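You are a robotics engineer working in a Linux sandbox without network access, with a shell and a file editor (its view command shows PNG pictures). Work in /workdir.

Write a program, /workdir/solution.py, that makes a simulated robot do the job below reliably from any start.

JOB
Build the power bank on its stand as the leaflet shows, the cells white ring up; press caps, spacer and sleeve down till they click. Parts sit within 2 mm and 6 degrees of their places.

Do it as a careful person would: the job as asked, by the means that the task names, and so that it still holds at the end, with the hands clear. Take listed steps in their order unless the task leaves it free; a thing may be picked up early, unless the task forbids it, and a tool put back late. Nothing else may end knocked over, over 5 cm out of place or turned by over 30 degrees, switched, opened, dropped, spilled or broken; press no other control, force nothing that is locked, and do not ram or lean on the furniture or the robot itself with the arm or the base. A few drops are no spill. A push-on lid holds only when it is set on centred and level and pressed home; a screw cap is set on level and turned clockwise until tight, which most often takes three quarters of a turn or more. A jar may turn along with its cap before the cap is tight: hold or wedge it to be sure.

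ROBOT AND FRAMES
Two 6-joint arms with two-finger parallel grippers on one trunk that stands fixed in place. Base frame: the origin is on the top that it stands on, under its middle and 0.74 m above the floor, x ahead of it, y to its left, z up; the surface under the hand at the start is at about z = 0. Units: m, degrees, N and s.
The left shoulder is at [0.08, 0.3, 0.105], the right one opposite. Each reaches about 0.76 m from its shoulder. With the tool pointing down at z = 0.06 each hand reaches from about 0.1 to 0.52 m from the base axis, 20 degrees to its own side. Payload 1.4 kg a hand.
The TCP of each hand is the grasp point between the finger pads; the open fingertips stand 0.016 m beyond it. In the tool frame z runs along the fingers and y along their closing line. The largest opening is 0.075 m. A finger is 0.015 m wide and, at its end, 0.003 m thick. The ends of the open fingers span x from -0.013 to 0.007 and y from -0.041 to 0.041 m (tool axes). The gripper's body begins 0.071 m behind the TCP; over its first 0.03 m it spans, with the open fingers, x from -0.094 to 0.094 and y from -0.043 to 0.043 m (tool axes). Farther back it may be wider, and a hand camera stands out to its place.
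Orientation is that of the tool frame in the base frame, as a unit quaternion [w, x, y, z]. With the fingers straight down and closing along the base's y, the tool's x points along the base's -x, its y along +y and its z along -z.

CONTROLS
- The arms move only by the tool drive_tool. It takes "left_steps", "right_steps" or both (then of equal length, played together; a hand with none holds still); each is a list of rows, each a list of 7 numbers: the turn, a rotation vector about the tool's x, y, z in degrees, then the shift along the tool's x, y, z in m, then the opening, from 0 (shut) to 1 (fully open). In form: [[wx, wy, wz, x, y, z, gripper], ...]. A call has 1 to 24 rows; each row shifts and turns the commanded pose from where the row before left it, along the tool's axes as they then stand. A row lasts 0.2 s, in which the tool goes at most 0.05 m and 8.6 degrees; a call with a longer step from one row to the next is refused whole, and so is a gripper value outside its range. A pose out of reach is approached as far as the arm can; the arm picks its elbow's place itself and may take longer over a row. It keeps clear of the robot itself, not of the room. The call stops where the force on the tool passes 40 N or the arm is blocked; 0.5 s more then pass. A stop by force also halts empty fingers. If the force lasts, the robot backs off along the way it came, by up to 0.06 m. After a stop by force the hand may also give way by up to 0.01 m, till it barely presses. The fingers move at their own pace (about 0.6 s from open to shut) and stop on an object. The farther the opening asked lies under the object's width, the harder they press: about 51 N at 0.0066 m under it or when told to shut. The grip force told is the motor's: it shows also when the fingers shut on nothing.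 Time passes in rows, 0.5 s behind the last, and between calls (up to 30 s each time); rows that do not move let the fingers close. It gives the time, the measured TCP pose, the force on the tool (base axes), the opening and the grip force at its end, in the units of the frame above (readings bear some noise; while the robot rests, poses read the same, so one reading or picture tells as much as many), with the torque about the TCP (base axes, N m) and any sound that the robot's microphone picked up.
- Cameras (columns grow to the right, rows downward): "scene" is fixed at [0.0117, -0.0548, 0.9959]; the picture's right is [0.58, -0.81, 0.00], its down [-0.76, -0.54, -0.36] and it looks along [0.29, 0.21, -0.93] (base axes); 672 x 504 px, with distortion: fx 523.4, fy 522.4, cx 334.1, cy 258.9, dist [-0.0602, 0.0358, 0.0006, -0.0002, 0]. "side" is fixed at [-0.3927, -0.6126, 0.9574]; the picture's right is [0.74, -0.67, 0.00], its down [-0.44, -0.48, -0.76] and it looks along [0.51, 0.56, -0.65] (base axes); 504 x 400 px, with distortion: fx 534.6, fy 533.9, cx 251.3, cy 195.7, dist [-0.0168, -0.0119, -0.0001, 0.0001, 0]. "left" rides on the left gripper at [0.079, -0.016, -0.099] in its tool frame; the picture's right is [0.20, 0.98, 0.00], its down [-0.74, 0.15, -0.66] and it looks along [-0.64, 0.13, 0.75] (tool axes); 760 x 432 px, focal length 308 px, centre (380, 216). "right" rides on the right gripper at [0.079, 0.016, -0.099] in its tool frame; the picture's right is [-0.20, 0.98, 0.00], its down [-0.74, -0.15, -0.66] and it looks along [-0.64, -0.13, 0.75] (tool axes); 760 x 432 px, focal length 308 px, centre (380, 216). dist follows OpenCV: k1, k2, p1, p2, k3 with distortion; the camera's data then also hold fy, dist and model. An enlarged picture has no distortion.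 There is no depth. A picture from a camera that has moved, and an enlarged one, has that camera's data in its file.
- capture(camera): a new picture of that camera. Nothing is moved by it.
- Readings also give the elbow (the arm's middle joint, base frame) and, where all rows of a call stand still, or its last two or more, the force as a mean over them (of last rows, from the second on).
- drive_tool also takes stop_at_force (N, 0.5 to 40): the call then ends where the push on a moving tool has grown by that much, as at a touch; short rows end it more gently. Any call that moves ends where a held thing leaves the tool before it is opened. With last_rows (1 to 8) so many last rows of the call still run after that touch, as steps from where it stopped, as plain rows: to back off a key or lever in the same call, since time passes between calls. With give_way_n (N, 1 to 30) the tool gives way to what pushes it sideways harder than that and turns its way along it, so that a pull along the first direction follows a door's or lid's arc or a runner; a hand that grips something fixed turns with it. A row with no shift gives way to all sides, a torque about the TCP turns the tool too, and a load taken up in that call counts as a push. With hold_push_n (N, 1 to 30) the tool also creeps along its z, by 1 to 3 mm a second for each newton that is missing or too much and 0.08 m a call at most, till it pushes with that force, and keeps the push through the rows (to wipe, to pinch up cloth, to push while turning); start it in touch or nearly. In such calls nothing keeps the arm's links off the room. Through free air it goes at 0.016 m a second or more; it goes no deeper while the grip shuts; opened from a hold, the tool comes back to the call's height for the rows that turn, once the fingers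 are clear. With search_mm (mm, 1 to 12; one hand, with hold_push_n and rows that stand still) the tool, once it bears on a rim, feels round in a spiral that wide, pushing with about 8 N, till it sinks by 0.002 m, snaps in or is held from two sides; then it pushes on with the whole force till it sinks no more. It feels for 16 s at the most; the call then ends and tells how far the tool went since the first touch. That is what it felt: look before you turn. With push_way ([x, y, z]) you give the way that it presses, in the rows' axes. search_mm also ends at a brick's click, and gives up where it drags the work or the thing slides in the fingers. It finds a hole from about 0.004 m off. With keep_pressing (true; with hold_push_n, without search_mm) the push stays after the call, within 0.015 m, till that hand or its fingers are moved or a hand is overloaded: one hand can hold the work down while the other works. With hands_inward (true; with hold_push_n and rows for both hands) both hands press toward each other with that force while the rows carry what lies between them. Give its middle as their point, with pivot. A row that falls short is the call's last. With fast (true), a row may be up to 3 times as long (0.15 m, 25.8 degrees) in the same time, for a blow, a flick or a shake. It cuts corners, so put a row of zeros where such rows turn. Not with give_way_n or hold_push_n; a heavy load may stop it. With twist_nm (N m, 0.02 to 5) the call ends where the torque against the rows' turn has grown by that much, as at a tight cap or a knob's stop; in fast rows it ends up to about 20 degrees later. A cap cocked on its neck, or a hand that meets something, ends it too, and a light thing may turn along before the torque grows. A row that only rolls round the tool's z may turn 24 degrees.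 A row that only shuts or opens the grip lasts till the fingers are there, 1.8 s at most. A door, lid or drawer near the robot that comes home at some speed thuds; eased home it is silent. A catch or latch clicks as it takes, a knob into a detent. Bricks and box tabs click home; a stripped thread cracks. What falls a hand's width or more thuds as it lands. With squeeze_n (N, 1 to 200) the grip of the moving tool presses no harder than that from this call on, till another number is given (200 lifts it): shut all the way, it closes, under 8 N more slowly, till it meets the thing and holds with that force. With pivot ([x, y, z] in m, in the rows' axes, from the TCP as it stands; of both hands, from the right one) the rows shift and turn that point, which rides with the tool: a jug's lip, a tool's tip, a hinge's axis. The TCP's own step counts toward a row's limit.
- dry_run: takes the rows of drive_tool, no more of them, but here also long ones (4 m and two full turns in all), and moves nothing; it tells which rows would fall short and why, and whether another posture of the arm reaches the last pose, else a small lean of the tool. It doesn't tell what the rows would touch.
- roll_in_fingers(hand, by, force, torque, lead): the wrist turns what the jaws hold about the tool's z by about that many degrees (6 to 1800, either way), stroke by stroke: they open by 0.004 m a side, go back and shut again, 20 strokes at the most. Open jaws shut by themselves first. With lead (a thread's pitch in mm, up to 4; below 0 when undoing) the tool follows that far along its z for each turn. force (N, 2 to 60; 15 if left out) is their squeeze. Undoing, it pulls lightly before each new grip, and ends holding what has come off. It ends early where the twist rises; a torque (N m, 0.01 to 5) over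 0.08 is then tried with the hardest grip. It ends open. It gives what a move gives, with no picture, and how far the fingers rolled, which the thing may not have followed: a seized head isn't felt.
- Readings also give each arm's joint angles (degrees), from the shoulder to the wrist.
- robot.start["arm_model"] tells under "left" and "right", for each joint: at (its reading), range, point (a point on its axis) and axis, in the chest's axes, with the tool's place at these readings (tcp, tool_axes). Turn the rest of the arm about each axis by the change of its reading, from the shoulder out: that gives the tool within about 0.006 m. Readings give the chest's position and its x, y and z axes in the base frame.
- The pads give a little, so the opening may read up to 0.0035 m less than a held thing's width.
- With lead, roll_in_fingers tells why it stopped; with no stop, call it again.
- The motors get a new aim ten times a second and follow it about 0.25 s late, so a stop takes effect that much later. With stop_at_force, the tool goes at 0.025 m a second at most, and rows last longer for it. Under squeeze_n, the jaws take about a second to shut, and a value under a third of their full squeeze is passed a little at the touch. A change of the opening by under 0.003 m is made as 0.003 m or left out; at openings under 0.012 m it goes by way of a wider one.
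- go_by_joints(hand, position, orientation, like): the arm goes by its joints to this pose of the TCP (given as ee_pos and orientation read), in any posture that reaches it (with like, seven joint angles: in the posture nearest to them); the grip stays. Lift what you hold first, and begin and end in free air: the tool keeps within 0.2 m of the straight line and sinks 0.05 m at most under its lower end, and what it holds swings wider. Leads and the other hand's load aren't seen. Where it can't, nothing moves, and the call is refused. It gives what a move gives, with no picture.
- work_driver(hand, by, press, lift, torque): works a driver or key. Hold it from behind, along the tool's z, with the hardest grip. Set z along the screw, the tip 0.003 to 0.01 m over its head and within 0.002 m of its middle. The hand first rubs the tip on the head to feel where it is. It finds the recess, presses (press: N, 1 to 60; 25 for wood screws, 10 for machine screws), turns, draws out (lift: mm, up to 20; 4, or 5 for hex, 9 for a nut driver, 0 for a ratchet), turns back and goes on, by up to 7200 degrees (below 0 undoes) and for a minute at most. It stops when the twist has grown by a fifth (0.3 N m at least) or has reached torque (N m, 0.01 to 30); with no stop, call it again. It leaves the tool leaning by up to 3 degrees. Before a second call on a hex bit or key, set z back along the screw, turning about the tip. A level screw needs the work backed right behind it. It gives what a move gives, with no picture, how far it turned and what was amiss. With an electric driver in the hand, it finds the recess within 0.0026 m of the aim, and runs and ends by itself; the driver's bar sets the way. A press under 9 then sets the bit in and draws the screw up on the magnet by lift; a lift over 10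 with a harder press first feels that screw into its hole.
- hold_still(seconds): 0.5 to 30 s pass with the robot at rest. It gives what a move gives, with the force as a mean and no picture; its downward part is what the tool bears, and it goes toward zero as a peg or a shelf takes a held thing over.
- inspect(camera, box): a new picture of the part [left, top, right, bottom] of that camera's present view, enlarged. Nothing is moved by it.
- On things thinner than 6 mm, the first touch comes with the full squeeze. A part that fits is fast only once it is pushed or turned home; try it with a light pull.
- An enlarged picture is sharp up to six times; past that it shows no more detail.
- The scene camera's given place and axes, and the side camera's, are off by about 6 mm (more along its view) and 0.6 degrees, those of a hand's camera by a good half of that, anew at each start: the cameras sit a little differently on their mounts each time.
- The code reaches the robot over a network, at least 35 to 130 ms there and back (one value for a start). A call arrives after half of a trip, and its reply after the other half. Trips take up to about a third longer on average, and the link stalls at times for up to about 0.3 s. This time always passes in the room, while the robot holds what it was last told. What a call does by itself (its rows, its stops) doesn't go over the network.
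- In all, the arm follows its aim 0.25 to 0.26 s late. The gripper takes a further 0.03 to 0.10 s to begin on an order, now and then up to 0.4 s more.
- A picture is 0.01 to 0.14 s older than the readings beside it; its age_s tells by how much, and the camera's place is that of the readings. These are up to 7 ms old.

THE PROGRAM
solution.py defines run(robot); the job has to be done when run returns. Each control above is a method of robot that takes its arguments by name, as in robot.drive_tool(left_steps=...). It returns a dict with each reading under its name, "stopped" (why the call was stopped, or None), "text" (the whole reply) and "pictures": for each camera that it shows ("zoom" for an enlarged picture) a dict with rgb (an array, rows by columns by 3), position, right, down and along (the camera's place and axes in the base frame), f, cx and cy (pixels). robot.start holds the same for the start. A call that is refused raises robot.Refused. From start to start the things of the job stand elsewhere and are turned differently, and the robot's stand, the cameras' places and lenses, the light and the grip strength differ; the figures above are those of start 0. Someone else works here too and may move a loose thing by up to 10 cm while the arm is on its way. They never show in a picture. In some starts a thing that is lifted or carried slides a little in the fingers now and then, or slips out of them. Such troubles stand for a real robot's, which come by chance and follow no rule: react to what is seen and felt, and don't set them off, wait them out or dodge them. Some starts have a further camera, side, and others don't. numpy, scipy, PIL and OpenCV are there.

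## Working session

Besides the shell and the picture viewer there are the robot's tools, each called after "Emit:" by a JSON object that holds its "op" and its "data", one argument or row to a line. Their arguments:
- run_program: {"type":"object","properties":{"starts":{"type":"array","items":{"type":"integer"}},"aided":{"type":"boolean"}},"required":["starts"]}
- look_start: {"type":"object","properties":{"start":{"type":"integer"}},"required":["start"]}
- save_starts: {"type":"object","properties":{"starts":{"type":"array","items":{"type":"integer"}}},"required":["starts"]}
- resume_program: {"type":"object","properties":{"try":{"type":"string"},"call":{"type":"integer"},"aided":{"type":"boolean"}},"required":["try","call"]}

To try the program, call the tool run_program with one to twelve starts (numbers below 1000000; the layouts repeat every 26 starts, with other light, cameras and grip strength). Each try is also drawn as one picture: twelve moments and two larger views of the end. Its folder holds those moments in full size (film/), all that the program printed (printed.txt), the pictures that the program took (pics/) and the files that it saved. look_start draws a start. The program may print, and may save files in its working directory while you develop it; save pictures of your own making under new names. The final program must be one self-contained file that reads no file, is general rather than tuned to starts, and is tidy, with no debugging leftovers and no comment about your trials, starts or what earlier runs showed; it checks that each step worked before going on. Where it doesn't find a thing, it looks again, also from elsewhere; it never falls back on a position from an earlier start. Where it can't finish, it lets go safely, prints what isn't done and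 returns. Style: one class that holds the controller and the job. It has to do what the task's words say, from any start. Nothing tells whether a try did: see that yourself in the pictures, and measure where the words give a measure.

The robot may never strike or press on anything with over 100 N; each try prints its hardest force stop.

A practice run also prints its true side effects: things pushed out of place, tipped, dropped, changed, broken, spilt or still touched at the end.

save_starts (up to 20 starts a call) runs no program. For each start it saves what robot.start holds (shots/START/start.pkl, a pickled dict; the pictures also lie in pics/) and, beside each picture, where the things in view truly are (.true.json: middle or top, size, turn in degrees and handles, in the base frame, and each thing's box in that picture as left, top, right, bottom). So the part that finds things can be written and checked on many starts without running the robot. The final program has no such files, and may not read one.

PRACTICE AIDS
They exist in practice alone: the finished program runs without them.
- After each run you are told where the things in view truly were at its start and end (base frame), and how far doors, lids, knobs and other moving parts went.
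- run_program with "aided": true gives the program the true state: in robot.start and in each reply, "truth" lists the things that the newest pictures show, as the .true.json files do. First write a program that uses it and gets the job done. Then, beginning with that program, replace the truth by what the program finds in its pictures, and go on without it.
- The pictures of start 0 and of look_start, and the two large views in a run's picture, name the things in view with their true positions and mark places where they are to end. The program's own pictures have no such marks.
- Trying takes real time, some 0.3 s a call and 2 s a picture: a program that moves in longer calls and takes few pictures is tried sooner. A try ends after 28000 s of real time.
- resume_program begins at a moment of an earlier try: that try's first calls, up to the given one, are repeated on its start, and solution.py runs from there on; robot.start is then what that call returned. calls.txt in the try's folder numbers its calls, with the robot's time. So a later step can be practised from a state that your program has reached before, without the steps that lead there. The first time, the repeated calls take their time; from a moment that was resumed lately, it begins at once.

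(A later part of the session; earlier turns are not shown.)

```bash
cd /workdir; for s in 122 107; do echo == $s; grep "TROUBLE\|INJECT\|WAYOUT\|PLAN pl\|TRUTH pl\|bearing\|raked\|width pl" runs/057_start$s/log.txt | awk '/TRUTH/{t=$0;next} /PLAN/{print t} {print}' | sed 's/ skew \[0 0\]//; s/ left / l /; s/plate //' | cut -c1-125; done
```

```text
== 122

70 PLAN [186 478 13] tilt 0 l w21 tip [0 0 -1] lean 0 roll 0 cost 0.0 seat 0/-1
77 width 20.80
85 INJECT rib
   TRUTH [214 467 7] z [0.005, 0.008] yaw -103.0 tilt 0 | est [206 470 7] yaw -101 tilt 1
106 PLAN [206 470 5] tilt 1 l w21 skew [-15 -18] tip [0 0 0] lean 15 roll 11 cost 32.8 aside
106 WAYOUT 5.90 l [-0 -140 0]
113 bearing 7.00
116 raked [1.11 -0.69 -0.80 0.38 0.01 -0.33] -0.30
   TRUTH [210 444 7] z [0.005, 0.008] yaw -105.0 tilt 0 | est [201 446 7] yaw 77 tilt 1
138 PLAN [201 446 5] tilt 1 l w21 tip [-32 0 -1] lean 1 roll 1 cost 35.3 seat 0/-1
138 WAYOUT 2.86 l [36 -135 0]
146 bearing 9.10
148 raked [-0.45 0.26 -0.45 -0.07 -0.28 -0.01] -1.90
   TRUTH [212 437 7] z [0.005, 0.008] yaw -105.0 tilt 0 | est [204 437 7] yaw 77 tilt 0
170 PLAN [204 437 6] tilt 0 l w21 tip [0 0 -1] lean -0 roll 0 cost 8.3 seat 0/-1
TROUBLE the l fingers have landed on something
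   TRUTH [212 437 7] z [0.005, 0.008] yaw -105.0 tilt 0 | est [204 437 7] yaw 77 tilt 0
190 PLAN [205 438 6] tilt 0 l w21 tip [0 0 0] lean 10 roll 0 cost 9.1 seat 0/-1
TROUBLE the l fingers have landed on something
   TRUTH [212 437 7] z [0.005, 0.008] yaw -105.0 tilt 0 | est [204 437 7] yaw 77 tilt 0
210 PLAN [205 438 6] tilt 0 l w21 tip [0 0 0] lean -10 roll 0 cost 9.3 seat 0/-1
210 WAYOUT 2.26 l [36 -135 0]
217 bearing 8.10
219 raked [-2.48 -1.49 0.20 0.23 -0.48 0.18] -0.10
   TRUTH [215 428 7] z [0.005, 0.008] yaw -105.0 tilt 0 | est [208 430 7] yaw 77 tilt 0
241 PLAN [208 430 5] tilt 0 l w21 tip [0 0 0] lean -10 roll 0 cost 5.2 seat 0/-1
248 width 20.50
255 INJECT stand
   TRUTH [391 253 17] z [0.013, 0.021] yaw 118.0 tilt 10 | est [389 259 17] yaw -61 tilt 10
278 PLAN [389 258 15] tilt 10 l w21 tip [32 0 1] lean -20 roll 10 cost 11.5 seat 0/1
285 width 29.70
TROUBLE the was not gripped well
   TRUTH [391 252 17] z [0.014, 0.021] yaw 120.0 tilt 10 | est [389 257 17] yaw -59 tilt 11
308 PLAN [389 257 16] tilt 11 l w21 tip [0 0 0] lean 10 roll -11 cost 12.9 seat 0/-1
308 WAYOUT 3.44 l [16 58 0]
315 bearing 8.30
316 raked [-2.53 -1.03 0.02 0.18 -0.43 0.30] -0.70
   TRUTH [407 271 2] z [0.0, 0.003] yaw 121.0 tilt 0 | est [405 276 1] yaw 123 tilt 0
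338 PLAN [405 276 -0] tilt 0 l w21 tip [0 0 0] lean 10 roll 0 cost 55.7 seat 0/-1
338 WAYOUT 4.97 l [0 60 0]
345 bearing 8.60
346 raked [-5.15 7.14 -8.74 -2.11 -0.98 0.52] 4.20
   TRUTH [416 322 2] z [0.0, 0.003] yaw 121.0 tilt 0 | est [412 327 1] yaw 122 tilt 1
367 PLAN [412 327 -0] tilt 1 l w21 tip [0 0 0] lean 10 roll -0 cost 1.9 seat 0/-1
375 width 20.50
385 INJECT rib
   TRUTH [119 489 7] z [0.005, 0.008] yaw -103.0 tilt 0 | est [111 485 7] yaw -101 tilt 1
407 PLAN [111 485 6] tilt 1 l w21 skew [15 0] tip [0 0 -1] lean -0 roll -14 cost 34.2 aside
407 WAYOUT 2.63 l [-42 42 0]
415 bearing 8.30
417 raked [4.62 -2.81 -3.18 0.77 1.31 -0.00] -0.40
   TRUTH [116 491 7] z [0.005, 0.008] yaw -103.0 tilt 0 | est [108 487 7] yaw -101 tilt 1
439 PLAN [108 487 5] tilt 1 l w21 skew [15 18] tip [0 0 0] lean 14 roll -10 cost 37.4 aside
439 WAYOUT 2.48 l [-140 0 0]
447 bearing 8.10
450 raked [2.53 -2.27 -0.74 0.61 0.35 0.16] 0.60
   TRUTH [116 491 7] z [0.005, 0.008] yaw -103.0 tilt 0 | est [107 487 7] yaw -101 tilt 1
472 PLAN [107 487 5] tilt 1 l w21 tip [0 0 -1] lean -0 roll 1 cost 35.7 seat 0/-1
472 WAYOUT 2.41 l [-140 0 0]
480 bearing 8.30
483 raked [2.83 -1.59 -1.43 0.68 0.37 -0.12] -0.60
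   TRUTH [114 491 7] z [0.0, 0.013] yaw -103.0 tilt 29 | est [105 487 6] yaw -101 tilt 28
505 PLAN [106 487 5] tilt 28 l w21 tip [0 0 0] lean 9 roll -28 cost 9.7 seat 0/-1
531 width 0.00
TROUBLE the was not gripped well
   TRUTH [125 490 7] z [0.005, 0.008] yaw -103.0 tilt 0 | est [117 485 3] yaw 79 tilt 3
557 PLAN [117 485 1] tilt 3 l w21 tip [0 0 -1] lean -1 roll 3 cost 2.5 seat 0/-1
565 width 35.00
TROUBLE the was not gripped well
   TRUTH [125 490 7] z [0.005, 0.008] yaw -103.0 tilt 0 | est [118 485 2] yaw -101 tilt 3
587 PLAN [118 485 1] tilt 3 l w21 tip [0 0 0] lean 9 roll 3 cost 6.4 seat 0/-1
587 WAYOUT 3.81 l [-135 36 0]
595 bearing 8.70
598 raked [2.61 3.90 0.11 -0.47 0.03 -0.02] 1.20
   TRUTH [124 490 7] z [0.005, 0.008] yaw -103.0 tilt 0 | est [117 485 2] yaw 79 tilt 1
620 PLAN [117 485 1] tilt 1 l w21 tip [0 0 0] lean 9 roll 0 cost 7.5 seat 0/-1
620 WAYOUT 3.38 l [-135 36 0]
628 bearing 9.00
631 raked [4.57 -0.17 -1.75 1.18 1.18 0.08] -0.60
   TRUTH [124 490 7] z [0.005, 0.008] yaw -103.0 tilt 0 | est [117 485 2] yaw -101 tilt 1
653 PLAN [117 485 1] tilt 1 l w21 tip [0 0 0] lean 9 roll 1 cost 7.4 seat 0/-1
653 WAYOUT 3.63 l [-135 36 0]
661 bearing 8.60
664 raked [1.25 1.33 -1.79 0.43 0.24 0.18] -0.20
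   TRUTH [124 491 7] z [0.005, 0.008] yaw -103.0 tilt 0 | est [117 485 2] yaw -101 tilt 1
686 PLAN [117 485 1] tilt 1 l w21 tip [0 0 0] lean 9 roll 1 cost 7.3 seat 0/-1
686 WAYOUT 0.07 None None
698 width 35.00
TROUBLE the was not gripped well
   TRUTH [123 491 7] z [0.005, 0.008] yaw -103.0 tilt 0 | est [117 487 2] yaw 79 tilt 3
722 PLAN [117 487 1] tilt 3 l w21 tip [0 0 -1] lean -1 roll 2 cost 11.9 seat 0/-1
722 WAYOUT 3.33 l [-52 30 0]
730 bearing 7.40
732 raked [-0.87 1.28 0.44 0.25 -0.20 0.31] 0.10
   TRUTH [122 492 7] z [0.005, 0.008] yaw -103.0 tilt 0 | est [116 488 2] yaw 79 tilt 1
754 PLAN [116 488 1] tilt 1 l w21 tip [0 0 -1] lean -1 roll 0 cost 13.2 seat 0/-1
754 WAYOUT 3.02 l [-52 30 0]
762 bearing 8.20
764 raked [2.21 -1.81 -2.08 1.02 0.85 -0.03] 0.10
   TRUTH [121 492 7] z [0.005, 0.008] yaw -103.0 tilt 0 | est [115 487 2] yaw 79 tilt 1
786 PLAN [115 487 1] tilt 1 l w21 tip [0 0 -1] lean -1 roll 0 cost 15.0 seat 0/-1
786 WAYOUT 2.90 l [-52 30 0]
794 bearing 7.80
796 raked [-1.07 0.41 -0.47 0.34 -0.34 0.20] 0.00
   TRUTH [117 494 7] z [0.005, 0.008] yaw -103.0 tilt 0 | est [111 489 2] yaw -100 tilt 1
818 PLAN [111 489 1] tilt 1 l w21 tip [0 0 -1] lean -1 roll 0 cost 52.1 seat 0/-1
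818 WAYOUT 2.82 l [-52 30 0]
826 bearing 9.20
828 raked [3.22 -1.73 -1.93 0.79 1.26 0.01] -0.30
   TRUTH [115 495 6] z [0.0, 0.013] yaw -103.0 tilt 27 | est [108 492 6] yaw -101 tilt 26
850 PLAN [109 492 5] tilt 26 l w21 tip [32 0 1] lean 18 roll -26 cost 15.5 seat 0/-1
850 WAYOUT -10.32 None None
874 width 0.00
TROUBLE the was not gripped well
   TRUTH [116 495 6] z [0.0, 0.013] yaw -103.0 tilt 28 | est [110 491 6] yaw -101 tilt 27
898 PLAN [110 491 5] tilt 27 l w21 tip [0 0 0] lean 9 roll -27 cost 15.0 seat 0/-1
898 WAYOUT 7.36 l [-42 42 0]
907 bearing 8.40
909 raked [4.70 -0.15 -1.91 0.56 1.54 0.21] 0.00
   TRUTH [115 496 6] z [0.0, 0.012] yaw -103.0 tilt 25 | est [107 491 6] yaw 79 tilt 24
931 PLAN [107 490 5] tilt 24 l w21 tip [0 0 0] lean 9 roll -24 cost 14.4 seat 0/-1
931 WAYOUT 7.38 l [-87 50 0]
939 bearing 7.20
942 raked [0.62 -2.65 -0.07 -0.19 0.23 -0.17] 0.00
   TRUTH [114 497 5] z [0.0, 0.011] yaw -103.0 tilt 22 | est [106 493 6] yaw -101 tilt 21
963 PLAN [106 493 4] tilt 21 l w21 tip [0 0 0] lean 9 roll -21 cost 11.0 seat 0/-1
963 WAYOUT 5.21 l [-42 42 0]
969 bearing 9.00
970 raked [0.96 -1.51 0.36 -0.19 0.05 -0.21] -0.80
   TRUTH [110 500 4] z [0.0, 0.009] yaw -103.0 tilt 16 | est [101 497 5] yaw -102 tilt 14
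991 PLAN [102 497 3] tilt 14 l w21 tip [0 0 0] lean 9 roll -14 cost 4.6 seat 0/-1
991 WAYOUT 2.11 l [-52 30 0]
1001 bearing 8.10
1003 raked [1.87 1.89 -0.15 -0.02 0.02 0.26] 3.00
   TRUTH [107 502 2] z [0.0, 0.003] yaw -103.0 tilt 0 | est [100 499 2] yaw -102 tilt 1
1025 PLAN [100 499 0] tilt 1 l w21 tip [0 0 0] lean 10 roll 1 cost 6.7 seat 0/-1
1025 WAYOUT -12.54 None None
1037 width 0.80
TROUBLE the was not gripped well
   TRUTH [107 502 2] z [0.0, 0.003] yaw -103.0 tilt 0 | est [100 500 2] yaw -102 tilt 0
1062 PLAN [100 500 0] tilt 0 l w21 tip [0 0 0] lean 10 roll 0 cost 12.5 seat 0/-1
1062 WAYOUT 2.42 l [-97 26 0]
1071 bearing 7.30
1073 raked [11.08 0.33 -6.55 0.55 2.52 0.30] 4.40
   TRUTH [28 528 2] z [0.0, 0.003] yaw -104.0 tilt 0 | est [21 523 2] yaw -103 tilt 0
1095 PLAN [21 523 0] tilt 0 l w21 tip [0 0 0] lean 10 roll 0 cost 1.7 seat 0/-1
1102 width 20.50
1109 INJECT stand
   TRUTH [388 264 16] z [0.014, 0.017] yaw 121.0 tilt 0 | est [386 269 15] yaw 123 tilt 2
1131 PLAN [386 269 14] tilt 2 l w21 skew [15 18] tip [0 0 1] lean 24 roll -9 cost 34.6 aside
1131 WAYOUT 2.33 l [16 58 0]
1137 bearing 7.60
1138 raked [-0.84 -2.50 1.12 0.44 -0.15 0.18] 0.50
   TRUTH [397 278 8] z [0.0, 0.016] yaw 121.0 tilt 42 | est [395 284 8] yaw -57 tilt 41
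1160 PLAN [394 284 6] tilt 41 l w21 skew [-15 0] tip [0 0 2] lean 28 roll -29 cost 27.1 aside
1167 width 0.00
TROUBLE the was not gripped well
   TRUTH [402 279 2] z [0.0, 0.003] yaw 121.0 tilt 0 | est [400 285 2] yaw 123 tilt 0
1190 PLAN [400 285 0] tilt 0 l w21 skew [0 18] tip [0 0 -1] lean 0 roll -0 cost 19.3 aside
1190 WAYOUT 4.97 l [-16 58 0]
1196 bearing 7.60
1197 raked [-1.06 7.41 -9.10 -2.28 -0.23 0.06] 2.80
   TRUTH [398 331 2] z [0.0, 0.003] yaw 121.0 tilt 0 | est [394 338 1] yaw 122 tilt 1
1218 PLAN [394 338 -0] tilt 1 l w21 tip [0 0 -1] lean 0 roll 0 cost 0.7 seat 0/-1
1226 width 20.50
== 107

69 PLAN [307 267 13] tilt 0 l w21 tip [0 0 -1] lean -0 roll -0 cost 0.3 seat 0/-1
77 width 20.70
83 INJECT rib
   TRUTH [291 258 7] z [0.005, 0.008] yaw -64.0 tilt 0 | est [288 256 7] yaw -65 tilt 1
104 PLAN [288 256 5] tilt 1 l w21 skew [15 18] tip [0 0 0] lean 15 roll -11 cost 32.6 aside
104 WAYOUT 4.59 l [70 -121 0]
111 bearing 6.70
113 raked [1.77 1.43 -1.57 0.35 0.40 -0.14] -0.80
   TRUTH [294 253 7] z [0.005, 0.008] yaw -64.0 tilt 0 | est [290 250 7] yaw 115 tilt 0
134 PLAN [290 250 5] tilt 0 l w21 skew [-15 -18] tip [0 0 0] lean 14 roll 11 cost 38.8 aside
134 WAYOUT 3.61 l [70 -121 0]
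141 bearing 7.30
143 raked [2.81 -0.60 -4.09 0.80 0.35 0.15] 0.00
   TRUTH [298 244 7] z [0.005, 0.008] yaw -64.0 tilt 0 | est [294 241 7] yaw 115 tilt 0
164 PLAN [294 241 5] tilt 0 l w21 tip [32 0 -1] lean -0 roll -0 cost 36.1 seat 0/-1
164 WAYOUT 3.56 l [70 -121 0]
171 bearing 7.80
173 raked [1.61 -1.13 -3.20 0.55 0.45 -0.08] -0.30
   TRUTH [311 209 10] z [0.0, 0.019] yaw -42.0 tilt 9 | est [306 208 10] yaw 137 tilt 9
194 PLAN [306 208 8] tilt 9 l w21 tip [0 0 -1] lean -9 roll 3 cost 0.5 seat 0/-1
200 width 20.70
206 INJECT stand
   TRUTH [346 44 18] z [0.014, 0.021] yaw -9.0 tilt 11 | est [341 42 18] yaw 170 tilt 13
226 PLAN [341 41 16] tilt 13 l w21 tip [0 0 -1] lean -0 roll -13 cost 7.3 seat 0/-1
234 width 29.70
TROUBLE the was not gripped well
   TRUTH [346 45 17] z [0.014, 0.021] yaw -9.0 tilt 10 | est [341 43 17] yaw -10 tilt 8
255 PLAN [341 43 16] tilt 8 l w21 tip [0 0 1] lean 19 roll -8 cost 14.2 seat 0/-1
255 WAYOUT 2.03 l [42 42 0]
262 bearing 7.60
263 raked [3.58 0.64 -3.23 -0.10 1.08 0.17] 0.50
   TRUTH [354 69 2] z [0.0, 0.003] yaw -11.0 tilt 0 | est [349 66 2] yaw 169 tilt 2
283 PLAN [349 66 0] tilt 2 l w21 tip [0 0 -1] lean -0 roll 2 cost 46.2 seat 0/-1
283 WAYOUT 1.32 l [42 42 0]
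290 bearing 9.40
291 raked [8.16 -1.20 -8.44 0.29 2.05 0.43] 2.90
   TRUTH [390 98 2] z [0.0, 0.003] yaw -11.0 tilt 0 | est [385 95 1] yaw 168 tilt 0
311 PLAN [385 95 -0] tilt 0 l w21 tip [0 0 -1] lean -0 roll -0 cost 1.2 seat 0/-1
321 width 20.70
TROUBLE the l arm was stopped: stopped in row 6 (left hand): the held thing left the tool; the commanded pose is now the meas
   TRUTH [238 239 7] z [0.005, 0.008] yaw -64.0 tilt 0 | est [235 239 2] yaw -64 tilt 1
347 PLAN [235 239 1] tilt 1 l w21 skew [15 0] tip [0 0 -1] lean -1 roll -16 cost 42.5 aside
347 WAYOUT 2.54 l [-52 -30 0]
353 bearing 6.70
354 raked [3.03 0.56 -0.15 -0.15 0.23 -0.38] 0.00
   TRUTH [238 239 7] z [0.005, 0.008] yaw -64.0 tilt 0 | est [236 239 2] yaw -64 tilt 1
375 PLAN [236 239 1] tilt 1 l w21 tip [0 0 -1] lean -1 roll -1 cost 44.2 seat 0/-1
375 WAYOUT 2.64 l [-52 -30 0]
381 bearing 6.80
382 raked [2.30 -0.09 -0.28 0.32 0.17 0.04] 0.20
   TRUTH [237 238 7] z [0.005, 0.008] yaw -64.0 tilt 0 | est [235 238 2] yaw -64 tilt 1
403 PLAN [235 238 1] tilt 1 l w21 tip [0 0 -1] lean -0 roll -1 cost 44.6 seat 0/-1
403 WAYOUT 2.64 l [-52 -30 0]
409 bearing 7.90
410 raked [-0.18 -0.33 0.47 0.31 -0.09 -0.54] 0.30
   TRUTH [237 238 7] z [0.005, 0.008] yaw -64.0 tilt 0 | est [236 237 2] yaw 116 tilt 1
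431 PLAN [236 237 0] tilt 1 l w21 tip [0 0 -1] lean -0 roll -1 cost 45.3 seat 0/-1
431 WAYOUT 2.60 l [-52 -30 0]
437 bearing 8.50
438 raked [2.26 1.12 0.59 -0.45 0.11 -0.10] -0.20
   TRUTH [237 238 7] z [0.005, 0.008] yaw -64.0 tilt 0 | est [235 237 2] yaw 116 tilt 1
459 PLAN [235 237 0] tilt 1 l w21 tip [0 0 -1] lean -0 roll -1 cost 45.5 seat 0/-1
459 WAYOUT 1.44 None None
TROUBLE the l fingers have landed on something
   TRUTH [237 238 7] z [0.005, 0.008] yaw -64.0 tilt 0 | est [235 237 2] yaw 116 tilt 1
479 PLAN [235 238 1] tilt 1 l w21 skew [15 18] tip [0 0 0] lean 14 roll -12 cost 46.0 aside
479 WAYOUT 2.73 l [-52 -30 0]
485 bearing 8.60
487 raked [3.63 1.73 0.62 -0.34 0.91 -0.36] 1.20
   TRUTH [237 238 7] z [0.005, 0.008] yaw -64.0 tilt 0 | est [236 238 2] yaw 116 tilt 1
509 PLAN [236 238 0] tilt 1 l w21 tip [0 0 0] lean 10 roll -1 cost 50.6 seat 0/-1
509 WAYOUT 2.51 l [-52 -30 0]
516 bearing 9.80
518 raked [2.60 0.05 -0.35 -0.10 0.82 -0.03] 0.90
   TRUTH [237 238 7] z [0.005, 0.008] yaw -64.0 tilt 0 | est [235 237 2] yaw 115 tilt 1
540 PLAN [235 237 0] tilt 1 l w21 tip [0 0 0] lean 10 roll -1 cost 48.8 seat 0/-1
540 WAYOUT 2.57 l [-52 -30 0]
546 bearing 9.30
548 raked [5.42 0.92 -0.04 -0.16 1.22 -0.25] -1.00
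   TRUTH [237 238 7] z [0.005, 0.008] yaw -64.0 tilt 0 | est [235 236 2] yaw 115 tilt 1
570 PLAN [235 236 0] tilt 1 l w21 tip [0 0 0] lean 10 roll -1 cost 46.8 seat 0/-1
570 WAYOUT 2.62 l [-52 -30 0]
576 bearing 8.50
578 raked [0.68 1.04 0.31 0.24 0.36 -0.31] 0.30
   TRUTH [236 238 7] z [0.005, 0.008] yaw -64.0 tilt 0 | est [235 235 2] yaw 116 tilt 1
601 PLAN [235 235 0] tilt 1 l w21 tip [0 0 0] lean 10 roll -1 cost 45.8 seat 0/-1
601 WAYOUT 2.69 l [-52 -30 0]
607 bearing 7.60
609 raked [1.80 -0.20 0.64 0.29 0.49 -0.05] 0.20
   TRUTH [234 237 6] z [0.0, 0.013] yaw -63.0 tilt 28 | est [233 234 6] yaw 116 tilt 28
632 PLAN [233 234 5] tilt 28 l w21 tip [32 0 -1] lean 0 roll 28 cost 13.8 seat 0/-1
632 WAYOUT -72.03 None None
643 width 8.80
TROUBLE the was not gripped well
   TRUTH [239 240 7] z [0.005, 0.008] yaw -64.0 tilt 0 | est [238 236 6] yaw 115 tilt 1
665 PLAN [238 236 5] tilt 1 l w21 skew [-15 18] tip [0 0 0] lean -14 roll 10 cost 37.5 aside
665 WAYOUT 2.64 l [-52 -30 0]
671 bearing 8.00
673 raked [1.10 -0.42 -0.33 0.50 -0.05 -0.10] 0.40
   TRUTH [238 239 7] z [0.005, 0.008] yaw -64.0 tilt 0 | est [236 236 7] yaw 116 tilt 1
695 PLAN [236 236 5] tilt 1 l w21 skew [-15 18] tip [0 0 0] lean -14 roll 10 cost 42.7 aside
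695 WAYOUT 2.70 l [-52 -30 0]
702 bearing 12.00
704 raked [2.14 0.81 0.20 -0.23 0.35 -0.24] 0.00
   TRUTH [237 239 7] z [0.005, 0.008] yaw -64.0 tilt 0 | est [236 235 7] yaw 116 tilt 1
726 PLAN [236 235 5] tilt 1 l w21 tip [0 0 0] lean 10 roll -1 cost 45.8 seat 0/-1
726 WAYOUT 2.72 l [-52 -30 0]
732 bearing 9.00
734 raked [2.55 1.07 0.02 0.02 0.54 0.11] -0.20
   TRUTH [237 239 7] z [0.005, 0.008] yaw -64.0 tilt 0 | est [236 235 7] yaw 116 tilt 1
756 PLAN [236 235 5] tilt 1 l w21 tip [0 0 0] lean 10 roll -1 cost 44.3 seat 0/-1
756 WAYOUT 2.71 l [-52 -30 0]
762 bearing 10.20
764 raked [2.17 0.56 0.23 0.02 0.21 -0.10] 0.60
   TRUTH [236 239 7] z [0.005, 0.008] yaw -64.0 tilt 0 | est [235 235 7] yaw 116 tilt 1
787 PLAN [235 235 5] tilt 1 l w21 tip [0 0 0] lean 10 roll -1 cost 43.4 seat 0/-1
787 WAYOUT 2.66 l [-52 -30 0]
793 bearing 7.00
795 raked [0.80 -0.84 -0.75 0.16 0.32 0.10] 0.40
   TRUTH [236 239 7] z [0.005, 0.008] yaw -64.0 tilt 0 | est [235 236 7] yaw 116 tilt 1
817 PLAN [235 236 5] tilt 1 l w21 tip [0 0 0] lean 10 roll -1 cost 44.3 seat 0/-1
817 WAYOUT -35.57 None None
TROUBLE the l fingers have landed on something
   TRUTH [236 239 7] z [0.005, 0.008] yaw -64.0 tilt 0 | est [235 236 7] yaw 116 tilt 1
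837 PLAN [233 238 5] tilt 1 l w21 skew [-15 18] tip [0 0 0] lean -14 roll 10 cost 34.2 aside
837 WAYOUT 2.90 l [-52 -30 0]
843 bearing 6.70
845 raked [-0.78 -1.05 -0.74 0.48 -0.04 -0.06] -0.40
   TRUTH [236 239 7] z [0.005, 0.008] yaw -64.0 tilt 0 | est [235 238 7] yaw 116 tilt 1
867 PLAN [235 238 5] tilt 1 l w21 skew [-15 18] tip [0 0 0] lean -14 roll 10 cost 43.0 aside
867 WAYOUT 2.72 l [-52 -30 0]
873 bearing 7.30
875 raked [2.68 -1.06 -1.02 0.60 -0.10 0.15] 0.30
   TRUTH [236 239 7] z [0.005, 0.008] yaw -64.0 tilt 0 | est [236 237 7] yaw 116 tilt 0
898 PLAN [236 237 5] tilt 0 l w21 skew [-15 18] tip [0 0 0] lean -14 roll 10 cost 48.6 aside
898 WAYOUT 2.67 l [-52 -30 0]
904 bearing 8.70
906 raked [0.22 1.61 0.02 0.03 -0.02 0.07] -0.10
   TRUTH [235 238 7] z [0.005, 0.008] yaw -63.0 tilt 0 | est [234 237 7] yaw 116 tilt 0
929 PLAN [234 237 5] tilt 0 l w21 tip [0 0 -1] lean -0 roll -0 cost 47.2 seat 0/-1
929 WAYOUT 2.83 l [-52 -30 0]
936 bearing 6.80
938 raked [-0.52 -1.58 -1.70 0.17 -0.04 0.09] -0.60
   TRUTH [234 238 7] z [0.0, 0.013] yaw -64.0 tilt 30 | est [231 238 7] yaw -64 tilt 30
960 PLAN [232 238 6] tilt 30 right w21 tip [-32 0 0] lean 9 roll -30 cost 11.7 seat 0/-1
960 WAYOUT -13.83 None None
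981 width 0.00
TROUBLE the was not gripped well
   TRUTH [234 238 7] z [0.0, 0.013] yaw -64.0 tilt 30 | est [232 235 7] yaw 115 tilt 30
1007 PLAN [232 235 5] tilt 30 right w21 tip [0 0 1] lean 17 roll -30 cost 15.8 seat 0/-1
1007 WAYOUT 11.21 l [-52 -30 0]
1014 bearing 6.60
1016 raked [0.04 -2.29 -0.06 0.52 0.16 0.05] 1.70
   TRUTH [234 238 6] z [0.0, 0.013] yaw -64.0 tilt 28 | est [231 234 6] yaw 115 tilt 27
1038 PLAN [232 234 5] tilt 27 l w21 tip [32 0 0] lean 9 roll 27 cost 13.3 seat 0/-1
1038 WAYOUT 9.84 l [-52 -30 0]
1046 bearing 10.10
1048 raked [-0.85 0.01 -1.03 0.23 -0.39 0.18] 0.50
   TRUTH [233 237 6] z [0.0, 0.012] yaw -64.0 tilt 25 | est [229 234 6] yaw -65 tilt 24
1070 PLAN [230 234 5] tilt 24 l w21 tip [32 0 0] lean 9 roll 24 cost 10.4 seat 0/-1
1070 WAYOUT 7.67 l [-52 -30 0]
1078 bearing 6.40
1080 raked [1.44 0.26 0.39 0.21 0.42 -0.07] -0.30
   TRUTH [232 237 5] z [0.0, 0.011] yaw -63.0 tilt 22 | est [227 233 6] yaw 115 tilt 20
1102 PLAN [227 234 4] tilt 20 l w21 tip [32 0 0] lean 9 roll 20 cost 9.1 seat 0/-1
1102 WAYOUT 7.49 l [-52 -30 0]
1110 bearing 9.90
1112 raked [0.32 1.52 0.54 -0.89 -0.07 0.01] -0.40
   TRUTH [230 236 5] z [0.0, 0.01] yaw -63.0 tilt 20 | est [225 234 6] yaw 116 tilt 18
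1134 PLAN [225 234 4] tilt 18 l w21 tip [32 0 0] lean 8 roll 18 cost 7.0 seat 0/-1
1134 WAYOUT -12.95 None None
1146 width 0.00
TROUBLE the was not gripped well
   TRUTH [231 237 5] z [0.0, 0.01] yaw -64.0 tilt 20 | est [226 234 6] yaw 116 tilt 19
1171 PLAN [226 235 4] tilt 19 right w21 tip [0 0 1] lean 20 roll -18 cost 7.6 seat 0/-1
1171 WAYOUT 5.39 l [-52 -30 0]
1178 bearing 8.00
1179 raked [0.45 2.01 -1.17 -0.86 -0.16 0.42] -0.10
   TRUTH [229 236 5] z [0.0, 0.01] yaw -63.0 tilt 18 | est [225 230 5] yaw 116 tilt 16
1200 PLAN [226 230 3] tilt 16 right w21 tip [0 0 1] lean 20 roll -16 cost 7.9 seat 0/-1
1200 WAYOUT 6.19 l [-52 -30 0]
1207 bearing 8.40
1208 raked [-1.06 0.16 -0.57 -0.41 -0.22 0.15] 0.30
   TRUTH [228 236 5] z [0.0, 0.009] yaw -63.0 tilt 17 | est [223 230 5] yaw 116 tilt 15
1229 PLAN [224 230 3] tilt 15 l w21 tip [0 0 1] lean 28 roll 15 cost 6.2 seat 0/-1
1229 WAYOUT 5.89 l [-52 -30 0]
1236 bearing 9.90
1237 raked [-1.20 2.01 -0.54 -0.70 -0.43 0.07] 0.00
   TRUTH [227 235 4] z [0.0, 0.009] yaw -63.0 tilt 15 | est [222 230 4] yaw 117 tilt 13
1258 PLAN [222 230 3] tilt 13 l w21 tip [0 0 -1] lean -1 roll 13 cost 5.8 seat 0/-1
1258 WAYOUT 5.47 l [-52 -30 0]
1268 bearing 7.40
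1269 raked [-0.57 0.81 -1.40 -0.86 -0.60 0.52] -0.50
   TRUTH [226 235 4] z [0.0, 0.008] yaw -63.0 tilt 14 | est [220 229 4] yaw -62 tilt 11
1290 PLAN [221 229 3] tilt 11 l w21 tip [0 0 -1] lean -1 roll 11 cost 5.3 seat 0/-1
1290 WAYOUT -8.71 None None
1306 width 0.00
TROUBLE the was not gripped well
   TRUTH [227 235 2] z [0.0, 0.003] yaw -64.0 tilt 0 | est [222 229 2] yaw 116 tilt 2
1331 PLAN [222 229 1] tilt 2 l w21 tip [0 0 -1] lean -0 roll -2 cost 9.9 seat 0/-1
1331 WAYOUT 5.66 l [-42 -42 0]
1343 bearing 7.00
1345 raked [-5.15 3.05 -5.63 -1.21 -1.69 0.45] 6.10
   TRUTH [189 199 2] z [0.0, 0.003] yaw -64.0 tilt 0 | est [186 198 2] yaw 115 tilt 0
1367 PLAN [186 198 0] tilt 0 right w21 tip [0 0 1] lean 20 roll -0 cost 9.8 seat 0/-1
TROUBLE the right arm was stopped: out of reach
```

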